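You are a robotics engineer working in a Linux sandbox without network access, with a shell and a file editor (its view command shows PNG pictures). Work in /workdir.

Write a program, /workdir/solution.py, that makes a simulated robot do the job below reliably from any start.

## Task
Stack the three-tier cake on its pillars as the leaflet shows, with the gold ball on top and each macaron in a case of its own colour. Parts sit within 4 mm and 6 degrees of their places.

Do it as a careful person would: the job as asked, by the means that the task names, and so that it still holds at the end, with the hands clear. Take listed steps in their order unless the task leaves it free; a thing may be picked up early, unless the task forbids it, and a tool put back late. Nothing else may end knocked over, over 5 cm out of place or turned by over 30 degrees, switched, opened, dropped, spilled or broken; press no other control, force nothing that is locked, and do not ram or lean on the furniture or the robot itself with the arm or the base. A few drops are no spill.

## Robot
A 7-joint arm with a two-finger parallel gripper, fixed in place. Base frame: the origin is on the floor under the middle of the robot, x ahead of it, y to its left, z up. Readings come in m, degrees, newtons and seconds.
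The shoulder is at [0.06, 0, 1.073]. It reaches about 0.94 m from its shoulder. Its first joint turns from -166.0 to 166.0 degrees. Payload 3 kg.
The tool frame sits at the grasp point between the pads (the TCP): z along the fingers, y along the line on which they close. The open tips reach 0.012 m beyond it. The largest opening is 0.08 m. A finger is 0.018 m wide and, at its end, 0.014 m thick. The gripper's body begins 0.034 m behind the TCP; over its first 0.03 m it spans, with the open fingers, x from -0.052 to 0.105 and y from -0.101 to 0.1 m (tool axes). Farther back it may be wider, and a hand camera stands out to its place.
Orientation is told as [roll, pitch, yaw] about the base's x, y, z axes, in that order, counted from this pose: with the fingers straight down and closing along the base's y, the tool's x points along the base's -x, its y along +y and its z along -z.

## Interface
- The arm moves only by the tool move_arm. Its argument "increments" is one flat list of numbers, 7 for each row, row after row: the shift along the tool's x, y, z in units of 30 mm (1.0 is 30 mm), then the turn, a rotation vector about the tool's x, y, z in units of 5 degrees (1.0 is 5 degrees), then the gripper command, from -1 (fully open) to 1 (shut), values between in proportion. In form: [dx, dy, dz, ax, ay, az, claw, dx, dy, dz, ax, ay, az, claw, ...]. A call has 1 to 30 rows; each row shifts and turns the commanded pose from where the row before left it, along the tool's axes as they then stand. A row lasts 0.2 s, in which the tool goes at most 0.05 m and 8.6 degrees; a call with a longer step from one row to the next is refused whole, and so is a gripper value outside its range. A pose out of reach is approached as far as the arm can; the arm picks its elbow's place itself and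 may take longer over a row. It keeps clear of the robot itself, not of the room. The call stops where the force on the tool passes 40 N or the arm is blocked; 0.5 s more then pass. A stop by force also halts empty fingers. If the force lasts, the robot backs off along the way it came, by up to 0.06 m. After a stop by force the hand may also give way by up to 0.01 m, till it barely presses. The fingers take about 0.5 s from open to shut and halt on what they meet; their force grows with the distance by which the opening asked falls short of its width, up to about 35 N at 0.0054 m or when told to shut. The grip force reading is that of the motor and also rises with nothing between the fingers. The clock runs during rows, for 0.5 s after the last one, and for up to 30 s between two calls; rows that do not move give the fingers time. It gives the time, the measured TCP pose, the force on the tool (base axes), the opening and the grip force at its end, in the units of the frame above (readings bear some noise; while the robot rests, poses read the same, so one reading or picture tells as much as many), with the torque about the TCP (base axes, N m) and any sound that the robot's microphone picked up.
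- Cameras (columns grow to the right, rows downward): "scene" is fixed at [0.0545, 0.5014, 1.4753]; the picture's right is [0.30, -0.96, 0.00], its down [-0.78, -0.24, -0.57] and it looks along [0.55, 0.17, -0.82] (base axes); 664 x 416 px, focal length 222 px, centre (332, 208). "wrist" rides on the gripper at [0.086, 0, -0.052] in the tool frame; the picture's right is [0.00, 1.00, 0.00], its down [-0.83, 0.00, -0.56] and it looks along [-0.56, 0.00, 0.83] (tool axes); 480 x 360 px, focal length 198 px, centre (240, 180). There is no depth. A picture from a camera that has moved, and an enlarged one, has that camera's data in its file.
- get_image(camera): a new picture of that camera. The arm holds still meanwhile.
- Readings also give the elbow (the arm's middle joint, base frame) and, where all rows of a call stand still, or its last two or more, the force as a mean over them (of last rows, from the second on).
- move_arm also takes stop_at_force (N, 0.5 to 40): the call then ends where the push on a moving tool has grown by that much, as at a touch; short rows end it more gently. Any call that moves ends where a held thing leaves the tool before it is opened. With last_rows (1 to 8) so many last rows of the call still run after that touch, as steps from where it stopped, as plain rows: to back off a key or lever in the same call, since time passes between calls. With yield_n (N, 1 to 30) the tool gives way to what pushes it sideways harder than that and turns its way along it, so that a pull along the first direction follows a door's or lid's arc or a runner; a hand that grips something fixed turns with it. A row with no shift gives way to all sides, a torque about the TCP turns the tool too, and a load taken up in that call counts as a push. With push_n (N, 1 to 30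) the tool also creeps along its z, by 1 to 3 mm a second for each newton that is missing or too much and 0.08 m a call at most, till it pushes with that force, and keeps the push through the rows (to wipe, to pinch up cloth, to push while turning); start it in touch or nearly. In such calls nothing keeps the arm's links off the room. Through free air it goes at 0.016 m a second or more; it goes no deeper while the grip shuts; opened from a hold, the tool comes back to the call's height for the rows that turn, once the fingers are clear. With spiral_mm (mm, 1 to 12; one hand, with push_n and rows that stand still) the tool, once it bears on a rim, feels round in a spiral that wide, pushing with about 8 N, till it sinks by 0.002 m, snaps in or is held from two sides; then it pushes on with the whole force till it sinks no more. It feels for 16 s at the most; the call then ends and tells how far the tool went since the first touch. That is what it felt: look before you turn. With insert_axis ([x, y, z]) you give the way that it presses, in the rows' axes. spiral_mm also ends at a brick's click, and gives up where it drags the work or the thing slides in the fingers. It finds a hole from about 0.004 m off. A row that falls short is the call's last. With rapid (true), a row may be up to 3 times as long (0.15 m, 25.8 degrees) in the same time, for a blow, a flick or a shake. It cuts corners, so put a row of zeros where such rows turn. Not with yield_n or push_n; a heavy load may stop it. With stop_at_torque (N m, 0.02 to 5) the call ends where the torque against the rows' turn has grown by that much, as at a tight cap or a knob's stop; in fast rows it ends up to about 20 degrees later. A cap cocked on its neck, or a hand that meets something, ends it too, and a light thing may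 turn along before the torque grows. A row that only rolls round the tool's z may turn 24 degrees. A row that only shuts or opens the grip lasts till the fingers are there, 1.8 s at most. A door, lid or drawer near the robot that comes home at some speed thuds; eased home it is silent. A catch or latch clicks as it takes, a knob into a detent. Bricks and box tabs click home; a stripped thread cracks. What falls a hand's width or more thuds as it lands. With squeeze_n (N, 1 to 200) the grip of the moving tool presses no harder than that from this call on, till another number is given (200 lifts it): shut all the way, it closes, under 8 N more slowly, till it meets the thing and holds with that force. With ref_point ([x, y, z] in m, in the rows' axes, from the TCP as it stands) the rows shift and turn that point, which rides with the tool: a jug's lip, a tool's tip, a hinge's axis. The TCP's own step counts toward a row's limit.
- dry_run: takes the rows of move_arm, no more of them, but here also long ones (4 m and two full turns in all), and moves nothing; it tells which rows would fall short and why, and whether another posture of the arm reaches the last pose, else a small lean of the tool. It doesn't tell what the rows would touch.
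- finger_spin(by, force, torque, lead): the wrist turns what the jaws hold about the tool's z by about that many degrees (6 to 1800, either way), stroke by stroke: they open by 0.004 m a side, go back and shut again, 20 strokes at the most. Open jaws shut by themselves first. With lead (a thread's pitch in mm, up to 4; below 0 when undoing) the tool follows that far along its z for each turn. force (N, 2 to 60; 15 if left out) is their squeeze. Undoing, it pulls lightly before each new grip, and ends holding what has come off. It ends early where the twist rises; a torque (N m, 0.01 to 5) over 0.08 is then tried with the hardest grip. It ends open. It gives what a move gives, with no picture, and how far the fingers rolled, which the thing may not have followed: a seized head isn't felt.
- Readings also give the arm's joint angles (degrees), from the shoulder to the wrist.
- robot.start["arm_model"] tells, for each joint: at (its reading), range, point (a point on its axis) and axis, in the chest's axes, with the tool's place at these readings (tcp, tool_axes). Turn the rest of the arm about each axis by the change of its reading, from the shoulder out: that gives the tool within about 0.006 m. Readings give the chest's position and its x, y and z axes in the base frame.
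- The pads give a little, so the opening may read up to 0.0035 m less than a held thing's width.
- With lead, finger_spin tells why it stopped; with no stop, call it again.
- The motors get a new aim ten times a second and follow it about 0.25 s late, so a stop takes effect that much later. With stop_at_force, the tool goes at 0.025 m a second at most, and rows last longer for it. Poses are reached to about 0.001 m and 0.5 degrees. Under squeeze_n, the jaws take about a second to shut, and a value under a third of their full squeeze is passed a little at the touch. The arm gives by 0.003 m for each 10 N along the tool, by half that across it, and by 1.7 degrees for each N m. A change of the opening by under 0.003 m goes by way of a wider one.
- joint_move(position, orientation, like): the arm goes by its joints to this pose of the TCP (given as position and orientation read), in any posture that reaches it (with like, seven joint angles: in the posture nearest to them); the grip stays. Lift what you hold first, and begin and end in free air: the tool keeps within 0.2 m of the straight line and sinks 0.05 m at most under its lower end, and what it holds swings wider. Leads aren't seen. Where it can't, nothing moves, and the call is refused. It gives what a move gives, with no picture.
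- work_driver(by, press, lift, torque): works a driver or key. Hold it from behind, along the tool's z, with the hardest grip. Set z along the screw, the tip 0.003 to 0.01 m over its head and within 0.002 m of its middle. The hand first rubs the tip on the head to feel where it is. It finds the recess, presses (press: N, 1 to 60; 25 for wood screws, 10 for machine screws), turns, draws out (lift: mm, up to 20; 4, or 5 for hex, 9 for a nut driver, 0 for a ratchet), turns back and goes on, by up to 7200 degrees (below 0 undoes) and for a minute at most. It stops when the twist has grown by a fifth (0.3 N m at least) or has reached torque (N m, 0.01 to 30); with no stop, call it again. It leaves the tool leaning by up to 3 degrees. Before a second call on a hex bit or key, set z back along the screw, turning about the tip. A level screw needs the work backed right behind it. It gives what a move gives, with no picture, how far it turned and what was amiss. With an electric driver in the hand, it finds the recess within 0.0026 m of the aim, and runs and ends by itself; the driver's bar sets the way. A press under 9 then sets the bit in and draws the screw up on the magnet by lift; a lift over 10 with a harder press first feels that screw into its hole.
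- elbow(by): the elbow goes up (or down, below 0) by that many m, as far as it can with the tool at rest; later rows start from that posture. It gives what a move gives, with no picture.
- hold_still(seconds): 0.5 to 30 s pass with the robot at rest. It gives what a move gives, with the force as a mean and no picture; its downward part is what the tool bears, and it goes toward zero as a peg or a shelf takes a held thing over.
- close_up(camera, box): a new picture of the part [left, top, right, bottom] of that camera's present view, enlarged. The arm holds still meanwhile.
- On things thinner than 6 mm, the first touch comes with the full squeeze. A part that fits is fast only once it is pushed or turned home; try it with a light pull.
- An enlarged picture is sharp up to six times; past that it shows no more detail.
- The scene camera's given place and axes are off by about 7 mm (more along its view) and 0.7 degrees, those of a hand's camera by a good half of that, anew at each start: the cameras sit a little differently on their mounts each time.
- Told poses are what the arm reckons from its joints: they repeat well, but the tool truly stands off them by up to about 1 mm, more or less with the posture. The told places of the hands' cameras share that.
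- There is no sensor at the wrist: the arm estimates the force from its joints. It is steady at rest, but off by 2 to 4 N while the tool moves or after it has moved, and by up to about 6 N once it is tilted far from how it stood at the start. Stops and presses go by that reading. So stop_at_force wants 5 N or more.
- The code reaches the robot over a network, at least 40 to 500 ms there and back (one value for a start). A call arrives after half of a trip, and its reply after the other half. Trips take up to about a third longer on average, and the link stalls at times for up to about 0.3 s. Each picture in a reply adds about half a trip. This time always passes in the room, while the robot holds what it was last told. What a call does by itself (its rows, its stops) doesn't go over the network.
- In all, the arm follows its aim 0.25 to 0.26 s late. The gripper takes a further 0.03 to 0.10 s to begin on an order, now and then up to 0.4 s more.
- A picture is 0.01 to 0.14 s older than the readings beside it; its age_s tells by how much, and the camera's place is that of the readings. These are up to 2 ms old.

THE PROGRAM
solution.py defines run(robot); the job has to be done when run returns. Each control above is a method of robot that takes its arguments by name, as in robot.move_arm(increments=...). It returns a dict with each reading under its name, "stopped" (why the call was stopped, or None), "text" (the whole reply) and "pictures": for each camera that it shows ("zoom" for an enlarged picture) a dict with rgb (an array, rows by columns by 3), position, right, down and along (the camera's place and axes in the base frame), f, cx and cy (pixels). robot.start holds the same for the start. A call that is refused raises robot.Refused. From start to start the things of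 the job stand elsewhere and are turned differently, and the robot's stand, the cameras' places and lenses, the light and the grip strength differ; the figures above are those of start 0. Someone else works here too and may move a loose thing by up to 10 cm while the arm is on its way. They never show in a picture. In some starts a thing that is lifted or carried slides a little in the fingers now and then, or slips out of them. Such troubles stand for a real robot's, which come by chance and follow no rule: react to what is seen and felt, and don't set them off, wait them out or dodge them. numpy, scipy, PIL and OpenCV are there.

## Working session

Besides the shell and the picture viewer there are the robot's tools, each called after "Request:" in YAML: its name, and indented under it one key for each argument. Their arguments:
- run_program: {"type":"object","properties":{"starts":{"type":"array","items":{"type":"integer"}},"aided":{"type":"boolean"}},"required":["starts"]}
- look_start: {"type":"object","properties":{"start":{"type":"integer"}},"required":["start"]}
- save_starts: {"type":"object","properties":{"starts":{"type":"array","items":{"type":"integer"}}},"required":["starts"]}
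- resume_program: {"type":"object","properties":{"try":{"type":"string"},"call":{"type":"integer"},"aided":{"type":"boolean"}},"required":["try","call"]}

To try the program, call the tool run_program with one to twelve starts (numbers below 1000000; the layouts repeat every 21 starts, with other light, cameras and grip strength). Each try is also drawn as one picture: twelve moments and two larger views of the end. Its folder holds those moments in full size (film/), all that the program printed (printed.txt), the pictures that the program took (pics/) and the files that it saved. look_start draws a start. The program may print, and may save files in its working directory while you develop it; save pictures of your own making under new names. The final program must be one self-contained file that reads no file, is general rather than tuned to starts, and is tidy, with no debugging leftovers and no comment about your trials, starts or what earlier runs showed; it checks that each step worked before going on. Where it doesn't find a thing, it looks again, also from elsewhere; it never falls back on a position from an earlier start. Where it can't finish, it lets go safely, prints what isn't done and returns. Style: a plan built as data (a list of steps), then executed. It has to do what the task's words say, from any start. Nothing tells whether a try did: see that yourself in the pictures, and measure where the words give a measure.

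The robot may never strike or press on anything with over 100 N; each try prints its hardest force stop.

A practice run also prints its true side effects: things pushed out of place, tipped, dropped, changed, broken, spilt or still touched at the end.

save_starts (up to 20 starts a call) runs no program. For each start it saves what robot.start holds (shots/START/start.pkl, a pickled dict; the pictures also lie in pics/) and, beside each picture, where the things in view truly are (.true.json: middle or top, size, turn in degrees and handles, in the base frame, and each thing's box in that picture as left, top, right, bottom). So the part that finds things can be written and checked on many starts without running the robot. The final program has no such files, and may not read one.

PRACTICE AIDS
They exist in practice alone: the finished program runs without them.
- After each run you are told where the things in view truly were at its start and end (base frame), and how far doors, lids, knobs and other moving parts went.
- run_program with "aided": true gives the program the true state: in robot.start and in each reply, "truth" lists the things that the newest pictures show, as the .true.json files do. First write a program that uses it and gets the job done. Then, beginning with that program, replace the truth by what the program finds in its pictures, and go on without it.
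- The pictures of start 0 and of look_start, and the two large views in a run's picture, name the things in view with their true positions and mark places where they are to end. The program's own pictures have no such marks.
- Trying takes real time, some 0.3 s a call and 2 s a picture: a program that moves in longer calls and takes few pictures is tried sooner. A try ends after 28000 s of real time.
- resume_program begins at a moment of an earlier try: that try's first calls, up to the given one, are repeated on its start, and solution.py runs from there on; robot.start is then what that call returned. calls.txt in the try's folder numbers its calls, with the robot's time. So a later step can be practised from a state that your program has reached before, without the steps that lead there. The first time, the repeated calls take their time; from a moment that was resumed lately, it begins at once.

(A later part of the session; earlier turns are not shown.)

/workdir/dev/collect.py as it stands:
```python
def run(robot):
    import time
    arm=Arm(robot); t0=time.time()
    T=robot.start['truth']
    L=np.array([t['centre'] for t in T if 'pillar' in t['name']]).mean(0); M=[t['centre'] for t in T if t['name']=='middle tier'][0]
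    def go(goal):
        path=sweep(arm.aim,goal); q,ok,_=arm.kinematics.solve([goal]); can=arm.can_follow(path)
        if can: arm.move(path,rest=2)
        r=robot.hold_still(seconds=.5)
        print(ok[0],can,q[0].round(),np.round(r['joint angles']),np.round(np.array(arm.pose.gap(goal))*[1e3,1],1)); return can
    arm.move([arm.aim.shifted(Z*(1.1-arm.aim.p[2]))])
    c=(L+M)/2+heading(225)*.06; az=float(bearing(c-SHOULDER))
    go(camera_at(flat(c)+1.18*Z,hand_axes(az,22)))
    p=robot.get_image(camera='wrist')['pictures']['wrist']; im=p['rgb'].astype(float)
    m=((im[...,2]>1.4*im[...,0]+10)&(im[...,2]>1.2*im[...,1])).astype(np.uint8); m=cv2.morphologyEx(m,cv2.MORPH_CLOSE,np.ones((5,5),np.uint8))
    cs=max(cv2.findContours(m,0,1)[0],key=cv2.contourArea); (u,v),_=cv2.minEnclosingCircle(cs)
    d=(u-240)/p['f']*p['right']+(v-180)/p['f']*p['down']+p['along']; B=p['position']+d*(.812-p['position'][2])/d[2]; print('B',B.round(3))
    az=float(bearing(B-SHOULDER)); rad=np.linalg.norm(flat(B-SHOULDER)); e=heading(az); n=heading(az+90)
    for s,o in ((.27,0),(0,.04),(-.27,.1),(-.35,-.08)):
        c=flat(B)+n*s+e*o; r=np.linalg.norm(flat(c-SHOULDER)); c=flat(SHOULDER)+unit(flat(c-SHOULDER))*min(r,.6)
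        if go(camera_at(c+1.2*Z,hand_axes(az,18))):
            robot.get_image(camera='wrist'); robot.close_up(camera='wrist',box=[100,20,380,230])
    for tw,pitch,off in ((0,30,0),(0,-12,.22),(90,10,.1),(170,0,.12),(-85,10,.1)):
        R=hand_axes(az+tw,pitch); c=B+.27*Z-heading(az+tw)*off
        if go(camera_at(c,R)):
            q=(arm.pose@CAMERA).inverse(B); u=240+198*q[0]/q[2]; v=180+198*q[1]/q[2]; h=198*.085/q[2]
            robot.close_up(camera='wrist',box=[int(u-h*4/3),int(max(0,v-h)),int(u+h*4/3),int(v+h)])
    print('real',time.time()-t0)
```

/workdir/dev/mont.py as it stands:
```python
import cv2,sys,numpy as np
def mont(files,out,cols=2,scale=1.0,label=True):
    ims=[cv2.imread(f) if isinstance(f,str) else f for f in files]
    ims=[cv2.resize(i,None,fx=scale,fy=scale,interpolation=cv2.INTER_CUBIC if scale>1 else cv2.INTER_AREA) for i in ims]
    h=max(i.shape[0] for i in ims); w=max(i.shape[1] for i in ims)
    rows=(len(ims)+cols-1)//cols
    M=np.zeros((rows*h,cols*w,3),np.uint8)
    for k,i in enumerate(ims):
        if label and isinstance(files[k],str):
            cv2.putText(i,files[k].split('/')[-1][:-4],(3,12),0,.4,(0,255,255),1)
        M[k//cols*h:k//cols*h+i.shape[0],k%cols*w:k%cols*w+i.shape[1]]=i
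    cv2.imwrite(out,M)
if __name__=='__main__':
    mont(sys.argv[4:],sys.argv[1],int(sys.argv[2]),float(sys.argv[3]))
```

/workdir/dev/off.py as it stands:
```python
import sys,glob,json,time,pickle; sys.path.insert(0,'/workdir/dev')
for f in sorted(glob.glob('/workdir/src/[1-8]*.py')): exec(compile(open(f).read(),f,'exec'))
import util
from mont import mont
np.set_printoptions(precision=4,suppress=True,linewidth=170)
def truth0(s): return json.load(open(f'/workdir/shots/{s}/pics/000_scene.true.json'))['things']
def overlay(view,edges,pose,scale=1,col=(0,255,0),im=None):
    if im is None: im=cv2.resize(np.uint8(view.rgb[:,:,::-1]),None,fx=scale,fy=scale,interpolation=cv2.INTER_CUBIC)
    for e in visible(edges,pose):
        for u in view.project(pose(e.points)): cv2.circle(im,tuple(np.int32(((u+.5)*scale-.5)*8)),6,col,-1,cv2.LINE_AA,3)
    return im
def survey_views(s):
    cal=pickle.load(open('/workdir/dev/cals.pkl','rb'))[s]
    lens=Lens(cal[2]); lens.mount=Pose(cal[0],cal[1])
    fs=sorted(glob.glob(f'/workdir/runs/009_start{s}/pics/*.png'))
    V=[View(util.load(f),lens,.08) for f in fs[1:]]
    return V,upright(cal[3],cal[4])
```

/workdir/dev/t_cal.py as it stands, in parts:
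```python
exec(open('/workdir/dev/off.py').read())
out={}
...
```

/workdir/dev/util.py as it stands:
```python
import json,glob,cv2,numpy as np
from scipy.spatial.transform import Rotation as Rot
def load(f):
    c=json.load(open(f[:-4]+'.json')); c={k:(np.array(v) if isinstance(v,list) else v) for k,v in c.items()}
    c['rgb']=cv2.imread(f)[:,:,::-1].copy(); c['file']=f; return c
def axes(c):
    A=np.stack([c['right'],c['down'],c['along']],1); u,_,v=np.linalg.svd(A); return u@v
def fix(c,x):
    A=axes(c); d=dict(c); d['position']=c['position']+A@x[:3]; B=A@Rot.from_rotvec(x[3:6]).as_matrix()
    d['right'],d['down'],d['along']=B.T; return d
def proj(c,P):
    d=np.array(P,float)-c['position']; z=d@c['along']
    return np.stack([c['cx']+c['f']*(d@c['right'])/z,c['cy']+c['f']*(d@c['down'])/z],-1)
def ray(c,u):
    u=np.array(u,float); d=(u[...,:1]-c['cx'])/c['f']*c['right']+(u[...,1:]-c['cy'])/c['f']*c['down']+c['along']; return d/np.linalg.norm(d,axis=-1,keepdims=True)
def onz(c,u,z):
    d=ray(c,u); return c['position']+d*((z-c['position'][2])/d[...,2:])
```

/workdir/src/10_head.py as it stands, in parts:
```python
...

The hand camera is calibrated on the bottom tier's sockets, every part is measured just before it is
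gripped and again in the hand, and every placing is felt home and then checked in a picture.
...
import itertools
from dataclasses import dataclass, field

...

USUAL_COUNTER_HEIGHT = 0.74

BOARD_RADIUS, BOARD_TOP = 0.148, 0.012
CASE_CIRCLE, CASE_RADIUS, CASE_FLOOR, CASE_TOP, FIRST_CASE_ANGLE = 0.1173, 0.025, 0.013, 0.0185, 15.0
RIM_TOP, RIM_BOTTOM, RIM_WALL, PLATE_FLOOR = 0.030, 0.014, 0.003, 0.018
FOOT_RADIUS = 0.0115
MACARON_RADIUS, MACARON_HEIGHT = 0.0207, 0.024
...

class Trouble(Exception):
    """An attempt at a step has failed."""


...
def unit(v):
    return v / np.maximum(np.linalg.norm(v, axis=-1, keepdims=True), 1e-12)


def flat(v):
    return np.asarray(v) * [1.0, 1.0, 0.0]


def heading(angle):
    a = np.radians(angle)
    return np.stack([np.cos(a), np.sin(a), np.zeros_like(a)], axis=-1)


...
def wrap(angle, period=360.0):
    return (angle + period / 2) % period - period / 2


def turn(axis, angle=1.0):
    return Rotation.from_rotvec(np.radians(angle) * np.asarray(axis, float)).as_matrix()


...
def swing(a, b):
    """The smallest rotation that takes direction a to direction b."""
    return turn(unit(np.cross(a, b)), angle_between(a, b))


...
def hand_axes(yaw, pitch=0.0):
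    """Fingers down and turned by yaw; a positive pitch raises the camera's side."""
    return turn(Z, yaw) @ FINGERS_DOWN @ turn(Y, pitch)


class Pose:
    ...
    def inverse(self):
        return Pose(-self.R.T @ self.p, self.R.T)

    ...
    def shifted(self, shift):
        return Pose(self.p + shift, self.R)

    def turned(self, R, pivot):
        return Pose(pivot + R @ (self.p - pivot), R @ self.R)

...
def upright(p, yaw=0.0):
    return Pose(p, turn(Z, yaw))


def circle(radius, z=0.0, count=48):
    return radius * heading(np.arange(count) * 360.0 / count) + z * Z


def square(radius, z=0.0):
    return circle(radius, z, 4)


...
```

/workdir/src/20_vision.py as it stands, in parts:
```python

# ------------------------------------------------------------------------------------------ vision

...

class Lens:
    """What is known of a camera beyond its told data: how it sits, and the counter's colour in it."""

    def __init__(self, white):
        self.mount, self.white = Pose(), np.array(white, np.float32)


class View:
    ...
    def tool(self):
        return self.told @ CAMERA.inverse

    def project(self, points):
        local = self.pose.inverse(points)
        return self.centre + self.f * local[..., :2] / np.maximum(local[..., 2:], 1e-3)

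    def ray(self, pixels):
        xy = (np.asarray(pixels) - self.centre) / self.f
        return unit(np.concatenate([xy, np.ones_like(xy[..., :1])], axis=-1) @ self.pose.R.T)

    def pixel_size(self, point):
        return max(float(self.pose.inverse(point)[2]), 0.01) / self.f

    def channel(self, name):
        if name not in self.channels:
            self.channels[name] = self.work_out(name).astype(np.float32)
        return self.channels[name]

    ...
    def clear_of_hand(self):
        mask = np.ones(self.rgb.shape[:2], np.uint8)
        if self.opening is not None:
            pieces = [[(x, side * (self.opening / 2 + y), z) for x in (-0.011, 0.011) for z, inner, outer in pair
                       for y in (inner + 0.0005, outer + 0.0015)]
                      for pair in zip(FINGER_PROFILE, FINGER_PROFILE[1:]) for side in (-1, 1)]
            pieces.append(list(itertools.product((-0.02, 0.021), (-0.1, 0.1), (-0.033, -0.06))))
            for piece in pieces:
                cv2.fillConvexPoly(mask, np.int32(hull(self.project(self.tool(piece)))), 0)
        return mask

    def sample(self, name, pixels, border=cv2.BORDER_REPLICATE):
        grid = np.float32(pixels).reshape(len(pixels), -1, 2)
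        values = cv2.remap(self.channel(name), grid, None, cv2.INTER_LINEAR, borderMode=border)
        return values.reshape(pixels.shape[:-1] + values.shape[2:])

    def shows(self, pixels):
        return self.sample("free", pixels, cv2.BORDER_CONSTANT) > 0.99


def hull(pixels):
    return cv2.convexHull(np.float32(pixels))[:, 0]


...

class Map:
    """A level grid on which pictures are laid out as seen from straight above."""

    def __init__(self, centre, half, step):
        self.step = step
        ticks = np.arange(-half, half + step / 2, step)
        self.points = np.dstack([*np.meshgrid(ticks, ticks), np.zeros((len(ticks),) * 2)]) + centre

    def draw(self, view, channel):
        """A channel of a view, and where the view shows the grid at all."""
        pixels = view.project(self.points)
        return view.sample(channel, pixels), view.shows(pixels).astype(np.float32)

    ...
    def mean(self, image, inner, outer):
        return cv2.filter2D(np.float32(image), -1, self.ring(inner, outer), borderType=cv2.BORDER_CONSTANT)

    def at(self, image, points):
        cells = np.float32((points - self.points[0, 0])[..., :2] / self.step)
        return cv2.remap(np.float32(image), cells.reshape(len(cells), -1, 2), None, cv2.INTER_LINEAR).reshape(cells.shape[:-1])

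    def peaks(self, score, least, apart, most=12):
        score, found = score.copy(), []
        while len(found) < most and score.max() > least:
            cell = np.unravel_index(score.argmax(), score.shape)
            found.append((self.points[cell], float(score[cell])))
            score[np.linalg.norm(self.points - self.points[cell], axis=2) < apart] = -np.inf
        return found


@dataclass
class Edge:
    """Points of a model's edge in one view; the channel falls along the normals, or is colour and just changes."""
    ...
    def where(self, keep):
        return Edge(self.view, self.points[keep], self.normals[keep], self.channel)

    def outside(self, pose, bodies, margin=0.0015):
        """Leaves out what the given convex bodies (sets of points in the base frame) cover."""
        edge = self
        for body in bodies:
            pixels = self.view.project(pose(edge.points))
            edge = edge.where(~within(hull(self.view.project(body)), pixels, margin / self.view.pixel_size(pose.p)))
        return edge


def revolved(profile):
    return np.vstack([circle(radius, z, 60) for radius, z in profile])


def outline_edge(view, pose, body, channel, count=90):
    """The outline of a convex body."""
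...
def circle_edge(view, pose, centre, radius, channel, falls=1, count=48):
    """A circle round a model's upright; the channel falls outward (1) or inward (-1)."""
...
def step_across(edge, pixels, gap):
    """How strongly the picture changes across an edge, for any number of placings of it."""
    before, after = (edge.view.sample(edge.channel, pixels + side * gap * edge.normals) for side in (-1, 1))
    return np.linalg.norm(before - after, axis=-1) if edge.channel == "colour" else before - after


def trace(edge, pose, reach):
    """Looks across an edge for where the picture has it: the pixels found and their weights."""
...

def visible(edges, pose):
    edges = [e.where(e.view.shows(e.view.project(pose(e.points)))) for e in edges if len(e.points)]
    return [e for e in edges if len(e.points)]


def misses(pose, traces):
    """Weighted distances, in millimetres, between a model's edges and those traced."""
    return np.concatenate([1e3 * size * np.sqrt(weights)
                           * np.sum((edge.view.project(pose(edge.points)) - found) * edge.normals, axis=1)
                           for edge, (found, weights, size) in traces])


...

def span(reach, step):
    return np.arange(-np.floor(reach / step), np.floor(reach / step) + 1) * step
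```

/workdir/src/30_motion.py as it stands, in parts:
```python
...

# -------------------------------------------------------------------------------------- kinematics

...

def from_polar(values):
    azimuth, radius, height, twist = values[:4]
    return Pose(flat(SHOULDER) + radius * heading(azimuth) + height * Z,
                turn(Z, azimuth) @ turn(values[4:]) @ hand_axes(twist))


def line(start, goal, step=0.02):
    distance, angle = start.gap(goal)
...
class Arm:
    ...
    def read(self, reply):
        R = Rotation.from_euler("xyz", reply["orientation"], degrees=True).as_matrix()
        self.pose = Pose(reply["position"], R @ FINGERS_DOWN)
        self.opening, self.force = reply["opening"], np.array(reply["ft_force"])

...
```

View /tmp/m.png

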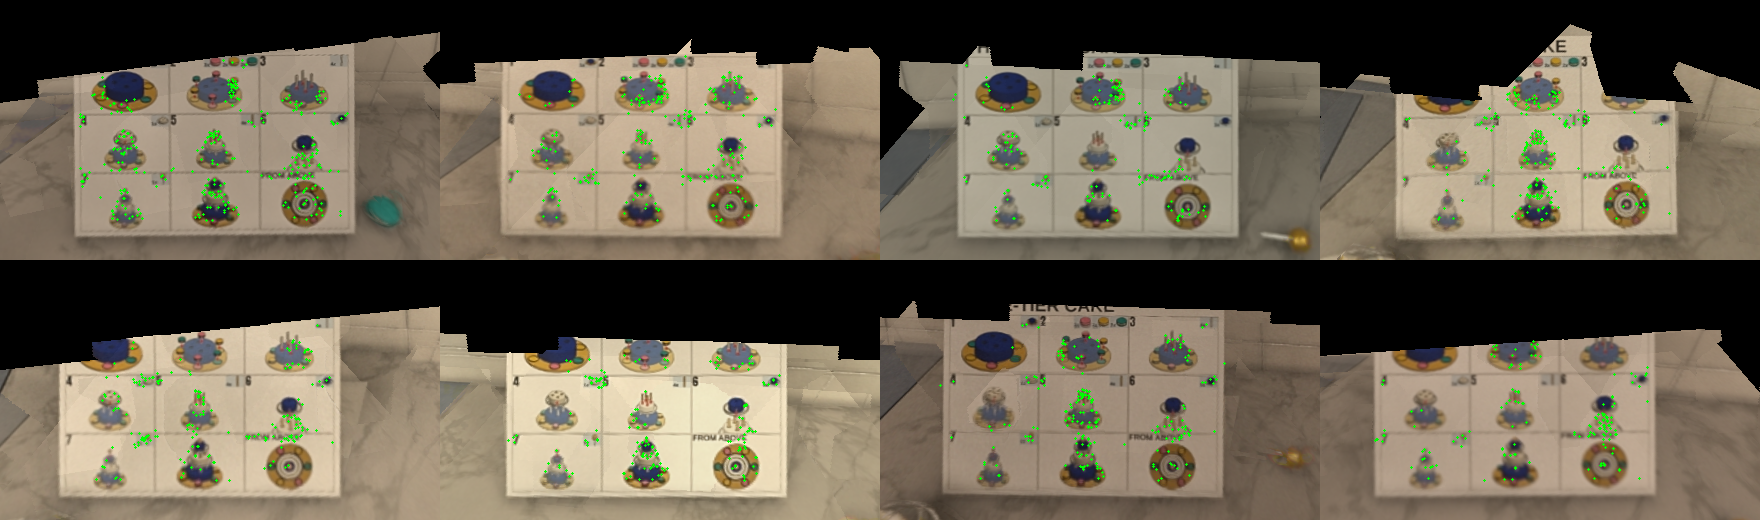

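```bash
cd /workdir; python3 dev/mont.py /tmp/m.png 4 1.0 runs/005_start0/pics/{108,113,099,104,085,090,094,074}_zoom.png; ls runs/008_start0/pics/*.png runs/007_start3/pics/*.png | xargs -n1 basename | tr '\n' ' '
```

```text
000_scene.png 000_wrist.png 007_scene.png 008_zoom.png 011_scene.png 012_zoom.png 016_scene.png 017_zoom.png 020_scene.png 021_zoom.png 022_wrist.png 026_scene.png 027_zoom.png 038_scene.png 039_zoom.png 042_scene.png 043_zoom.png 047_scene.png 048_zoom.png 051_scene.png 052_zoom.png 053_wrist.png 057_scene.png 058_zoom.png 000_scene.png 000_wrist.png 023_wrist.png 027_wrist.png 028_zoom.png 031_wrist.png 032_zoom.png 038_wrist.png 068_wrist.png 
```

View /tmp/m.png

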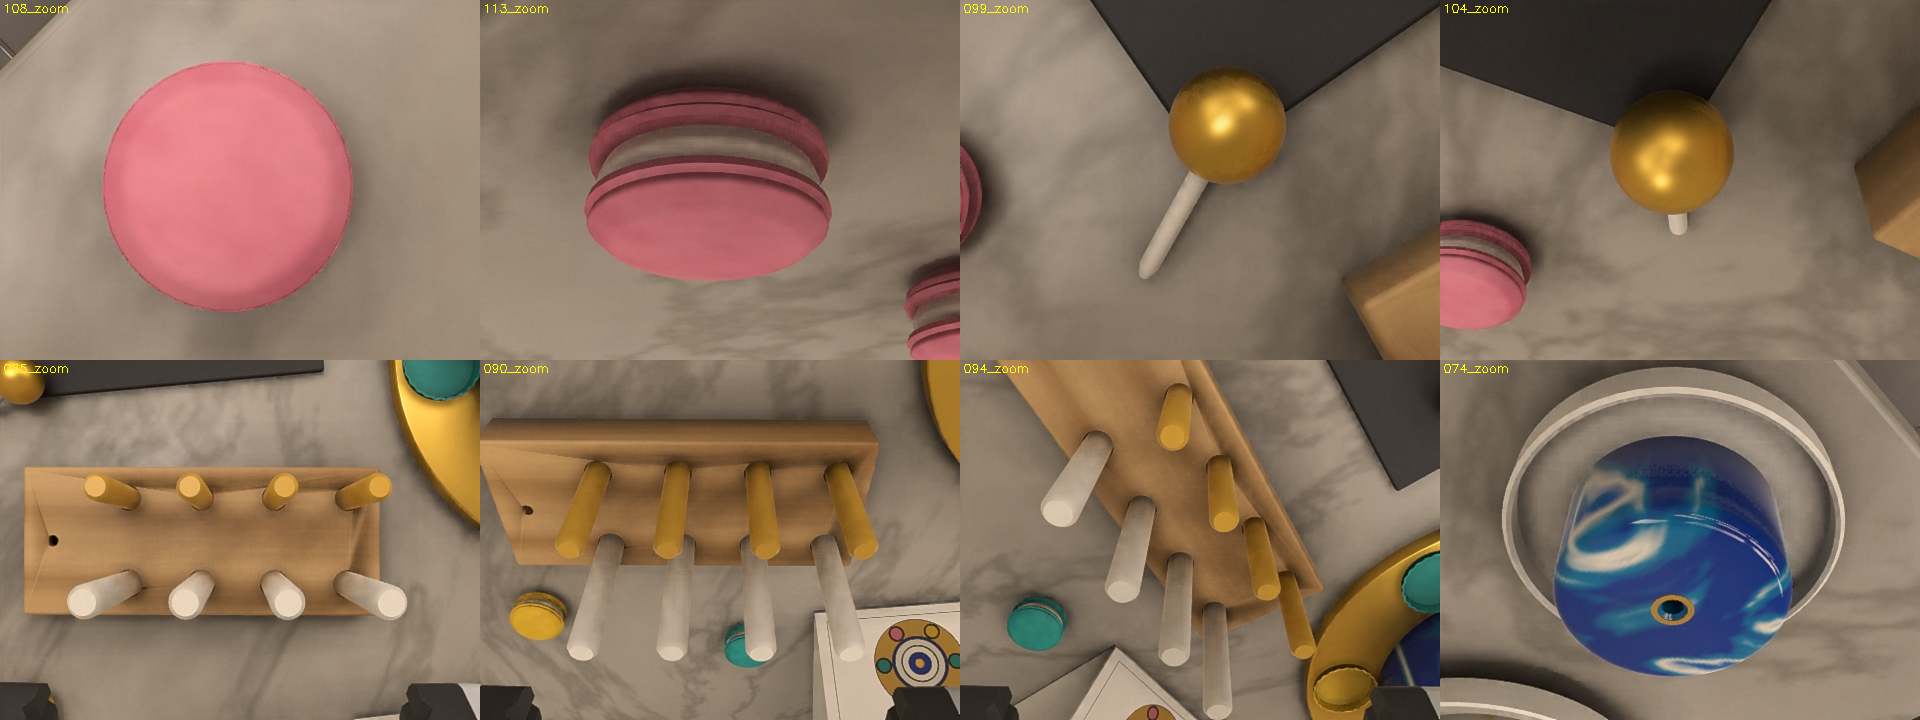

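```bash
cd /workdir; python3 - <<'E'
p='src/10_head.py'; s=open(p).read()
s=s.replace("from dataclasses import dataclass, field","from dataclasses import dataclass")
a=s.index("USUAL_COUNTER_HEIGHT"); b=s.index("class Trouble")
s=s[:a]+'''USUAL_COUNTER_HEIGHT = 0.74
SHOULDER = np.array([0.06, 0.0, 1.073])
FINGER_TIP, FULL_OPENING, CEILING = 0.012, 0.08, 1.13


'''+s[b:]
s=s.replace('''def square(radius, z=0.0):
    return circle(radius, z, 4)
''','''def span(reach, step):
    return np.arange(-np.floor(reach / step), np.floor(reach / step) + 1) * step


def apart(a, b):
    return float(np.linalg.norm(flat(a - b)))
''')
open(p,'w').write(s)
E
cat > src/15_solids.py <<'E'

# ------------------------------------------------------------------------------------------ solids

def signed_distance(beyond):
    return np.sqrt(np.square(np.maximum(beyond, 0)).sum(axis=0)) + np.minimum(np.max(beyond, axis=0), 0)


class Drum:
    """A cylinder round a pose's upright, with rounded edges."""

    def __init__(self, pose, radius, bottom, top, rounding=0.0):
        self.centre, self.axis, self.rounding = pose((bottom + top) / 2 * Z), pose.axis, rounding
        self.radius, self.half = radius - rounding, (top - bottom) / 2 - rounding
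        self.size = np.hypot(radius, (top - bottom) / 2)

    def distance(self, points):
        d = points - self.centre
        along = d @ self.axis
        out = np.sqrt(np.maximum(np.einsum("...k,...k", d, d) - along ** 2, 0))
        return signed_distance(np.array([out - self.radius, np.abs(along) - self.half])) - self.rounding


class Block:
    def __init__(self, pose, low, high):
        self.centre, self.axes = pose(np.add(low, high) / 2), pose.R
        self.half = np.subtract(high, low) / 2
        self.size = np.linalg.norm(self.half)

    def distance(self, points):
        return signed_distance(np.moveaxis(np.abs((points - self.centre) @ self.axes) - self.half, -1, 0))


def clearance(points, solids, enough=0.06):
    """The least distance from the solids of each set of points (the last two axes), up to enough."""
    sets = points.reshape(-1, *points.shape[-2:])
    least = np.full(len(sets), enough)
    low, high = sets.min(axis=1), sets.max(axis=1)
    for solid in solids:
        near = np.linalg.norm(solid.centre - np.clip(solid.centre, low, high), axis=1) < solid.size + enough
        if near.any():
            least[near] = np.minimum(least[near], solid.distance(sets[near]).min(axis=1))
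    return least.reshape(points.shape[:-2])


def hidden(points, eye, solids, margin=-0.0007):
    """Whether the line of sight to each point comes nearer than the margin to a solid."""
    shares = np.linspace(0.0, 0.95, 40) ** 1.6
    return clearance(points[:, None] + shares[:, None] * (eye - points)[:, None], solids, 0.01) < margin


def box_skin(xs, ys, zs, spacing):
    axes = [np.linspace(lo, hi, max(2, int(np.ceil((hi - lo) / spacing)) + 1)) for lo, hi in (xs, ys, zs)]
    grid = np.array(list(itertools.product(*axes)))
    return grid[((grid == grid.min(axis=0)) | (grid == grid.max(axis=0))).any(axis=1)]


HAND_SKIN = np.vstack([
    box_skin((-0.019, 0.019), (-0.1, 0.1), (-0.046, -0.034), 0.0125),
    box_skin((-0.031, 0.031), (-0.103, 0.103), (-0.12, -0.075), 0.035),
    box_skin((-0.024, 0.024), (-0.102, 0.102), (-0.075, -0.06), 0.03),
    box_skin((-0.053, -0.028), (-0.016, 0.016), (-0.085, -0.044), 0.016),
    box_skin((0.072, 0.11), (-0.016, 0.016), (-0.083, -0.046), 0.019),
    box_skin((0.03, 0.072), (-0.006, 0.006), (-0.095, -0.07), 0.02),
    box_skin((-0.045, 0.045), (-0.1, 0.1), (-0.17, -0.12), 0.05),
])
FINGER_PROFILE = [(0.012, 0.0, 0.014), (0.003, 0.0, 0.014), (-0.006, 0.0, 0.014),
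                  (-0.015, 0.011, 0.021), (-0.024, 0.01, 0.026), (-0.034, 0.01, 0.026)]


def finger_skin(opening):
    return np.array([(x, side * (opening / 2 + y), z) for z, inner, outer in FINGER_PROFILE
                     for y in (inner, outer) for x in (-0.009, 0.0, 0.009) for side in (-1, 1)])

E
python3 - <<'E'
p='/workdir/src/30_motion.py'; s=open(p).read()
a=s.index("# ----------------------------------------------------------------------------------"); b=s.index("# -------------------------------------------------------------------------------------- kinematics")
s=s[:a]+s[b:]
s=s.replace('''def from_polar(values):
    azimuth, radius, height, twist = values[:4]
    return Pose(flat(SHOULDER) + radius * heading(azimuth) + height * Z,
                turn(Z, azimuth) @ turn(values[4:]) @ hand_axes(twist))


''','')
open(p,'w').write(s)

p='/workdir/src/20_vision.py'; s=open(p).read()
a=s.index("TINTS ="); b=s.index("class Lens")
s=s[:a]+'''TINTS = {"pink": (-19.0, 0.12, 26.0), "teal": (182.0, 0.22, 22.0), "yellow": (48.0, 0.24, 13.0),
         "gold": (44.0, 0.24, 24.0), "blue": (232.0, 0.3, 30.0), "wood": (32.0, 0.11, 14.0)}


'''+s[b:]
s=s.replace("cv2.fillConvexPoly(mask, np.int32(hull(self.project(self.tool(piece)))), 0)","cv2.fillConvexPoly(mask, cv2.convexHull(np.int32(self.project(self.tool(piece)))), 0)")
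a=s.index("def hull("); b=s.index("class Map")
s=s[:a]+s[b:]
a=s.index("    def at(self"); b=s.index("    def peaks")
s=s[:a]+'''    def bar(self, image, yaw, length, width):
        """Averages over a rectangle."""
        ticks = span(np.hypot(length, width) / 2 + self.step, self.step)
        along, across, _ = np.moveaxis(np.abs(np.dstack(np.meshgrid(ticks, ticks, [0.0])) @ turn(Z, yaw)), 2, 0)
        kernel = np.clip(np.minimum(length / 2 - along, width / 2 - across) / self.step + 0.5, 0, 1)
        return cv2.filter2D(np.float32(image), -1, np.float32(kernel / kernel.sum()), borderType=cv2.BORDER_CONSTANT)

    def fetched(self, image, offset):
        """Gives each cell the value found at an offset from it."""
        shift = np.float32([[1, 0, -offset[0] / self.step], [0, 1, -offset[1] / self.step]])
        return cv2.warpAffine(np.float32(image), shift, image.shape[::-1])

'''+s[b:]
s=s.replace('''    def peaks(self, score, least, apart, most=12):
        score, found = score.copy(), []
        while len(found) < most and score.max() > least:
            cell = np.unravel_index(score.argmax(), score.shape)
            found.append((self.points[cell], float(score[cell])))
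            score[np.linalg.norm(self.points - self.points[cell], axis=2) < apart] = -np.inf
        return found
''','''    def peaks(self, scores, least, spacing, most):
        """The best places in a stack of scores, each with the number of its layer."""
        score, found = np.max(scores, axis=0), []
        while len(found) < most and score.max() > least:
            row, column = np.unravel_index(score.argmax(), score.shape)
            found.append((self.points[row, column], int(np.argmax([layer[row, column] for layer in scores]))))
            cv2.circle(score, (int(column), int(row)), int(spacing / self.step), least, -1)
        return found
''')
a=s.index("    def outside(self"); b=s.index("def revolved")
s=s[:a].rstrip()+"\n\n\n"+s[b:]
a=s.index("def visible("); b=s.index("def misses")
s=s[:a]+s[b:]
a=s.index("@dataclass\nclass Fit")
s=s[:a]+'''class Gauge:
    """Measures a shape's pose in some views, leaving out what the given solids or the shape itself hide.

    Changes of pose are shifts (mm) and turns (degrees) about the shape's middle, along a frame's axes.
    """

    def __init__(self, shape, views, solids=(), frame=np.eye(3)):
        self.shape, self.views, self.solids, self.frame = shape, views, list(solids), frame

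    def changed(self, pose, change):
        return pose.turned(turn(self.frame @ change[3:]), pose(self.shape.middle)).shifted(self.frame @ change[:3] / 1e3)

    def edges(self, pose):
        solids, edges = self.solids + self.shape.solids(pose), []
        for edge in (edge for view in self.views for edge in self.shape.edges(view, pose) if len(edge.points)):
            points = pose(edge.points)
            edges.append(edge.where(edge.view.shows(edge.view.project(points)) & ~hidden(points, edge.view.pose.p, solids)))
        return [edge for edge in edges if len(edge.points)]

    def search(self, guess, ranges, gap):
        """The change out of a grid at which the edges meet the most contrast."""
        changes = np.array(list(itertools.product(*ranges)), float)
        turns = Rotation.from_rotvec(np.radians(changes[:, 3:] @ self.frame.T)).as_matrix()
        middle, score = guess(self.shape.middle), np.zeros(len(changes))
        for edge in self.edges(guess):
            edge = edge.where(slice(None, None, 2))
            arms = (guess(edge.points) - middle) @ turns.transpose(0, 2, 1)
            pixels = edge.view.project(arms + (middle + changes[:, :3] @ self.frame.T / 1e3)[:, None])
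            steps = step_across(edge, pixels, max(gap / edge.view.pixel_size(middle), 1.0))
            score += np.sum(np.tanh(steps / 0.35) * edge.view.shows(pixels), axis=1)
        return changes[score.argmax()]

    def fit(self, guess, spread, reaches=(0.003, 0.0015, 0.0008), start=np.zeros(6)):
        """The pose that fits best and the share of its edges found; spread is the doubt in the guess."""
        spread, change = np.array(spread, float), np.array(start, float)
        free = spread > 0

        def pose_of(values):
            change[free] = values
            return self.changed(guess, change)

        pose = pose_of(change[free])
        for reach in reaches:
            traces = [(edge, trace(edge, pose, reach)) for edge in self.edges(pose)]
            if sum(len(edge.points) for edge, _ in traces) < 20:
                return pose, 0.0
            near = 1e3 * max(0.25 * reach, 0.5 * min(size for _, (_, _, size) in traces))

            def residuals(values):
                d = misses(pose_of(values), traces) / near
                return np.concatenate([0.6 * np.sign(d) * np.sqrt(np.log1p(d * d)), values / spread[free]])

            pose = pose_of(least_squares(residuals, change[free], max_nfev=12).x)
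        met = [(weights > 0.15) & (np.abs(misses(pose, [(edge, (found, 1.0, size))])) < max(1e3 * size, 0.7))
               for edge, (found, weights, size) in traces]
        return pose, float(np.concatenate(met).mean())

'''
open(p,'w').write(s)
E
cat > src/25_models.py <<'E'

# ------------------------------------------------------------------------------------------ shapes

class Shape:
    """A kind of thing: drums (radius, bottom, top, rounding) enclose it, and turns leave it looking the same."""
    name, drums, turns = "", (), range(0, 360, 15)
    middle, size = np.zeros(3), 0.0

    def solids(self, pose):
        return [Drum(pose, *drum) for drum in self.drums]

    @property
    def skin(self):
        return np.vstack([circle(radius - (rounding if z in (bottom, top) else 0), z, 24 if radius > 0.03 else 8)
                          for radius, bottom, top, rounding in self.drums
                          for z in np.linspace(bottom, top, 3 + int((top - bottom) / 0.02))])


class Macaron(Shape):
    RADIUS, HEIGHT = 0.0207, 0.024
    BODY = revolved([(0.0168, 0.0), (0.0198, 0.0035), (RADIUS, 0.007), (RADIUS, 0.017), (0.0198, 0.0205), (0.0168, HEIGHT)])
    drums, middle, size = [(RADIUS, 0.0, HEIGHT, 0.007)], HEIGHT / 2 * Z, 0.024

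    def __init__(self, colour):
        self.name, self.colour = f"{colour} macaron", colour

    def edges(self, view, pose):
        edges, eye = [outline_edge(view, pose, self.BODY, self.colour)], pose.inverse(view.pose.p) - self.middle
        filling = circle_edge(view, pose, self.middle + np.sign(eye[2]) * 0.003 * Z, self.RADIUS, self.colour)
        return edges + [filling.where(unit(flat(filling.points)) @ unit(eye) > 0.4)]


class Pillar(Shape):
    def __init__(self, name, radius, length, colour):
        self.name, self.radius, self.length, self.colour = name, radius, length, colour
        self.drums, self.middle, self.size = [(radius, 0.0, length, 0.003)], length / 2 * Z, length / 2
        self.body = revolved([(radius - 0.002, 0.0), (radius, 0.002), (radius, length - 0.002), (radius - 0.002, length)])

    def edges(self, view, pose):
        edges = [outline_edge(view, pose, self.body, "colour", 120)]
        if unit(view.pose.p - pose(self.length * Z)) @ pose.axis > 0.4:
            edges.append(circle_edge(view, pose, self.length * Z, self.radius - 0.002, "light", 1, 24))
        return edges


class Ball(Shape):
    RADIUS, CENTRE, STICK = 0.016, 0.056, 0.003
    name, colour, middle, size = "gold ball", "gold", CENTRE * Z, 0.06
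    drums = [(RADIUS, CENTRE - RADIUS, CENTRE + RADIUS, RADIUS), (STICK, 0.0, CENTRE, 0.002)]
    STICK_BODY = revolved([(0.001, 0.0), (STICK, 0.004), (STICK, CENTRE - RADIUS + 0.004)])

    def edges(self, view, pose):
        eye = pose.inverse(view.pose.p) - self.middle
        share = self.RADIUS / np.linalg.norm(eye)
        rim = self.middle + self.RADIUS * circle(np.sqrt(1 - share ** 2), share, 60) @ swing(Z, eye).T
        return [outline_edge(view, pose, rim, "gold", 60), outline_edge(view, pose, self.STICK_BODY, "light", 60)]


class Tier(Shape):
    """A cake with gold-ringed sockets in its top."""
    turns = range(0, 360, 90)

    def __init__(self, name, radius, height, socket_circle, ring):
        self.name, self.radius, self.height, self.ring = name, radius, height, ring
        self.sockets = circle(socket_circle, height, 4 if socket_circle else 1)
        self.middle = height / 2 * Z

    def socket_edges(self, view, pose):
        if unit(view.pose.p - pose(self.height * Z)) @ pose.axis < 0.3:
            return []
        return [circle_edge(view, pose, centre, radius, "warm", falls, 32)
                for centre in self.sockets for radius, falls in zip(self.ring, (-1, 1))]

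    edges = socket_edges


class BottomTier(Tier):
    BOARD, BOARD_TOP = 0.148, 0.012
    CASE_CIRCLE, CASE_RADIUS, CASE_FLOOR, CASE_TOP = 0.1173, 0.025, 0.013, 0.0185

    def __init__(self, *measures):
        super().__init__(*measures)
        self.size = self.BOARD
        self.drums = [(self.BOARD, 0.0, self.BOARD_TOP, 0.0), (self.radius, 0.0, self.height, 0.003)]

    def edges(self, view, pose):
        board = revolved([(self.BOARD, 0.0), (self.BOARD, self.BOARD_TOP)], 180)
        return self.socket_edges(view, pose) + [outline_edge(view, pose, board, "gold", 160)]


class UpperTier(Tier):
    """A cake on a rimmed plate with four cups for feet."""
    RIM_BOTTOM, RIM_TOP, RIM_WALL, FOOT = 0.014, 0.030, 0.003, 0.0115

    def __init__(self, *measures, rim, foot_circle):
        super().__init__(*measures)
        self.rim, self.size, self.feet = rim, rim + 0.005, circle(foot_circle, 0.0, 4)
        self.drums = [(foot_circle + self.FOOT, 0.0, self.RIM_BOTTOM, 0.0), (rim, self.RIM_BOTTOM, self.RIM_TOP, 0.0),
                      (self.radius, self.RIM_BOTTOM, self.height, 0.003)]

    def edges(self, view, pose):
        wall = circle_edge(view, pose, self.RIM_BOTTOM * Z, self.rim, "colour", 1, 120)
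        facing = np.sum(unit(flat(wall.points)) * unit(pose.inverse(view.pose.p) - wall.points), axis=1) > 0.25
        return self.socket_edges(view, pose) + [wall.where(facing)] + [
            circle_edge(view, pose, self.RIM_TOP * Z, radius, "light", falls, 120)
            for radius, falls in ((self.rim, 1), (self.rim - self.RIM_WALL, -1))]


class Rack(Shape):
    """The wooden block that holds the pillars, long ones in one row and short ones in the other."""
    LOW, HIGH, FLOOR = (-0.112, -0.046, 0.0), (0.112, 0.046, 0.031), 0.006
    COLUMNS, ROW, BALL_HOLE = (-0.046, 0.0, 0.046, 0.092), 0.027, -0.093
    name, middle, size = "rack", 0.03 * Z, 0.13

    def solids(self, pose):
        return [Block(pose, self.LOW, self.HIGH)]

    def edges(self, view, pose):
        return [outline_edge(view, pose, np.array(list(itertools.product(*zip(self.LOW, self.HIGH)))), "wood", 160)]

    def stock(self):
        return [(shape, Pose([x, side * self.ROW, self.FLOOR])) for shape, side in ((LONG, -1), (SHORT, 1)) for x in self.COLUMNS]


class Leaflet(Shape):
    """A leaning sheet: x runs along its foot and y up its face."""
    WIDTH, HEIGHT = 0.42, 0.33

    def solids(self, pose):
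        return [Block(pose, (-self.WIDTH / 2, 0.0, -0.12), (self.WIDTH / 2, self.HEIGHT, 0.0))]

    def edges(self, view, pose):
        sheet = np.array([(x * self.WIDTH / 2, y, 0.0) for x in (-1, 1) for y in (0.008, 0.2)])
        edge = outline_edge(view, pose, sheet, "light", 200)
        return [edge.where(np.abs(edge.points[:, 0]) > self.WIDTH / 2 - 1e-6)]


MACARONS = {colour: Macaron(colour) for colour in ("pink", "teal", "yellow")}
LONG, SHORT = Pillar("long pillar", 0.008, 0.110, "white"), Pillar("short pillar", 0.007, 0.092, "gold")
BOTTOM = BottomTier("bottom tier", 0.09, 0.072, 0.0467, (0.0094, 0.0116))
MIDDLE = UpperTier("middle tier", 0.059, 0.068, 0.034, (0.0084, 0.0106), rim=0.082, foot_circle=0.0467)
TOP = UpperTier("top tier", 0.0365, 0.060, 0.0, (0.0044, 0.0066), rim=0.058, foot_circle=0.034)
BALL, RACK, LEAFLET = Ball(), Rack(), Leaflet()


@dataclass(eq=False)
class Thing:
    shape: Shape
    pose: Pose

    @property
    def middle(self):
        return self.pose(self.shape.middle)

    @property
    def solids(self):
        return self.shape.solids(self.pose)


def solids_of(things):
    return [solid for thing in things for solid in thing.solids]

E
python3 - <<'E'
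p='/workdir/src/20_vision.py'; s=open(p).read()
s=s.replace('''def revolved(profile):
    return np.vstack([circle(radius, z, 60) for radius, z in profile])''','''def revolved(profile, count=60):
    return np.vstack([circle(radius, z, count) for radius, z in profile])''')
open(p,'w').write(s)
E
cat > src/40_find.py <<'E'

# ----------------------------------------------------------------------------------------- finders

def chart_below(view, height, step=0.002):
    """A map of what a view shows steeply enough."""
    drop = view.pose.p[2] - height
    return Map(flat(view.pose.p) + height * Z, min(1.2 * drop + 0.03, 0.55), step)


def spot_cake(view, counter):
    """Where a large blue disc stands on gold, roughly."""
    chart = Map(flat(SHOULDER) + (counter + 0.05) * Z, 1.0, 0.005)
    blue, shown = chart.draw(view, "blue")
    gold = chart.draw(view, "gold")[0] * shown
    score = np.minimum(chart.mean(blue * shown > 0.5, 0, 0.08), 1.5 * chart.mean(gold > 0.5, 0.095, 0.16))
    return [flat(p) + counter * Z for p, _ in chart.peaks([score], 0.22, 0.3, 1)]


def spot_sockets(tier, view, chart, least=0.45):
    """Poses at which a tier's four dark sockets show on a map at the height of its top."""
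    light, shown = chart.draw(view, "light")
    inner, outer = tier.ring
    darkness = np.tanh(2 * (chart.mean(light, inner, outer + 0.002) - chart.mean(light, 0, inner - 0.003))) * shown
    darkness = cv2.GaussianBlur(np.sqrt(np.maximum(darkness, 0)), (0, 0), 0.0012 / chart.step)
    yaws = range(0, 90, 3)
    scores = [np.prod([chart.fetched(darkness, turn(Z, yaw) @ socket) for socket in tier.sockets], axis=0) ** 0.5
              for yaw in yaws]
    return [upright(p - tier.height * Z, yaws[k]) for p, k in chart.peaks(scores, least, 0.08, 2)]


def spot_discs(view, colour, height, radius, least=0.4):
    chart = chart_below(view, height)
    tint, shown = chart.draw(view, colour)
    score = chart.mean(tint * shown, 0, radius) - chart.mean(tint * shown, 1.7 * radius + 0.01, 1.7 * radius + 0.018)
    return [p for p, _ in chart.peaks([score], least, 2.6 * radius, 16)]


def spot_rack(view, counter):
    chart = chart_below(view, counter + 0.025, 0.004)
    wood = np.prod(chart.draw(view, "wood"), axis=0)
    length, width, _ = np.subtract(RACK.HIGH, RACK.LOW)
    yaws = range(0, 180, 4)
    scores = [2.2 * chart.bar(wood, yaw, length, width) - 2.0 * chart.bar(wood, yaw, length + 0.04, width + 0.04) for yaw in yaws]
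    return [upright(flat(p) + counter * Z, yaws[k]) for p, k in chart.peaks(scores, 0.25, 0.15, 2)]


def measure_rack(view, guess, solids):
    """The rack's pose, turned so that its row of gold pillars is where the picture has it."""
    gauge = Gauge(RACK, [view], solids)
    start = gauge.search(guess, (span(9, 3), span(9, 3), [0], [0], [0], span(6, 2)), 0.003)
    pose, support = gauge.fit(guess, (10, 10, 0, 0, 0, 6), start=start)

    def gold_row(candidate):
        tops = np.array([(candidate @ place)(z * Z) for shape, place in RACK.stock() if shape is SHORT for z in (0.07, 0.08, 0.09)])
        return view.sample("yellow", view.project(tops)).mean()

    return max((pose, pose @ upright(np.zeros(3), 180)), key=gold_row), support


def measure_loose(shape, views, guess, solids, reach=0.009):
    """Measures a part that rests near a guessed pose."""
    gauge, shifts = Gauge(shape, views, solids), span(reach * 1e3, 1.5)
    start = gauge.search(guess, (shifts, shifts, [0], [0], [0], [0]), 0.0015)
    if isinstance(shape, Tier):
        return gauge.fit(guess, (10, 10, 1, 0.7, 0.7, 4 * (len(shape.sockets) > 1)), start=start)
    return gauge.fit(guess, (10, 10, 2.5, 5, 5, 5), start=start)


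def measure_ball(views, centre, solids):
    """Measures a ball that lies on its stick, whichever way that points."""
    axes = turn(Y, 74.0)
    guess, gauge = Pose(centre - axes @ BALL.middle, axes), Gauge(BALL, views, solids)
    poses = [guess.turned(turn(Z, yaw), centre) for yaw in range(0, 360, 20)]
    starts = [gauge.search(pose, (span(4, 2), span(4, 2), [0], [0], [0], span(10, 2.5)), 0.0015) for pose in poses]
    ranked = sorted((gauge.changed(pose, start) for pose, start in zip(poses, starts)), key=gauge.contrast)
    return max((gauge.fit(pose, (10, 10, 2.5, 4, 4, 8)) for pose in ranked[-2:]), key=lambda found: found[1])


def landmarks(views):
    """Points in space of the features that two views share."""
    sift, seen, points = cv2.SIFT_create(1500, contrastThreshold=0.015), [], [np.zeros((0, 3))]
    for view in views:
        grey, free = (cv2.resize(np.uint8(image), None, fx=2, fy=2, interpolation=cv2.INTER_CUBIC)
                      for image in (view.rgb.mean(axis=2), view.channel("free")))
        keys, marks = sift.detectAndCompute(grey, free)
        if len(keys) > 10:
            seen.append((view.pose.p, view.ray((np.array([key.pt for key in keys]) - 0.5) / 2), marks))
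    for (a, rays_a, marks_a), (b, rays_b, marks_b) in itertools.combinations(seen, 2):
        pairs = np.array([(m.queryIdx, m.trainIdx) for m, n in cv2.BFMatcher().knnMatch(marks_a, marks_b, k=2)
                          if m.distance < 0.8 * n.distance], int).reshape(-1, 2)
        u, v = rays_a[pairs[:, 0]], rays_b[pairs[:, 1]]
        normal = np.cross(u, v)
        size = np.maximum(np.sum(normal * normal, axis=1), 1e-9)
        s, t = (np.sum(np.cross(b - a, ray) * normal, axis=1) / size for ray in (v, u))
        p, q = a + s[:, None] * u, b + t[:, None] * v
        points.append(((p + q) / 2)[(np.linalg.norm(p - q, axis=1) < 0.003) & (size > 0.02) & (s > 0.1) & (t > 0.1)])
    return np.vstack(points)


def find_leaflet(views, cake):
    """The pose of the steep, printed sheet behind the cake, or None."""
    points = landmarks(views)
    points = points[(points[:, 2] > cake.p[2] + 0.025) & (np.linalg.norm(flat(points - cake.p), axis=1) > 0.17)]
    if len(points) < 40:
        return None
    a, b, c = points[np.random.default_rng(0).integers(len(points), size=(3, 1500))]
    normals = unit(np.cross(b - a, c - a))
    on_plane = np.abs(normals @ points.T - np.sum(normals * a, axis=1)[:, None]) < 0.004
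    points = points[on_plane[np.argmax(on_plane.sum(axis=1) * (np.linalg.norm(flat(normals), axis=1) > 0.6))]]
    if len(points) < 40:
        return None
    middle = points.mean(axis=0)
    normal = np.linalg.svd(points - middle, full_matrices=False)[2][2]
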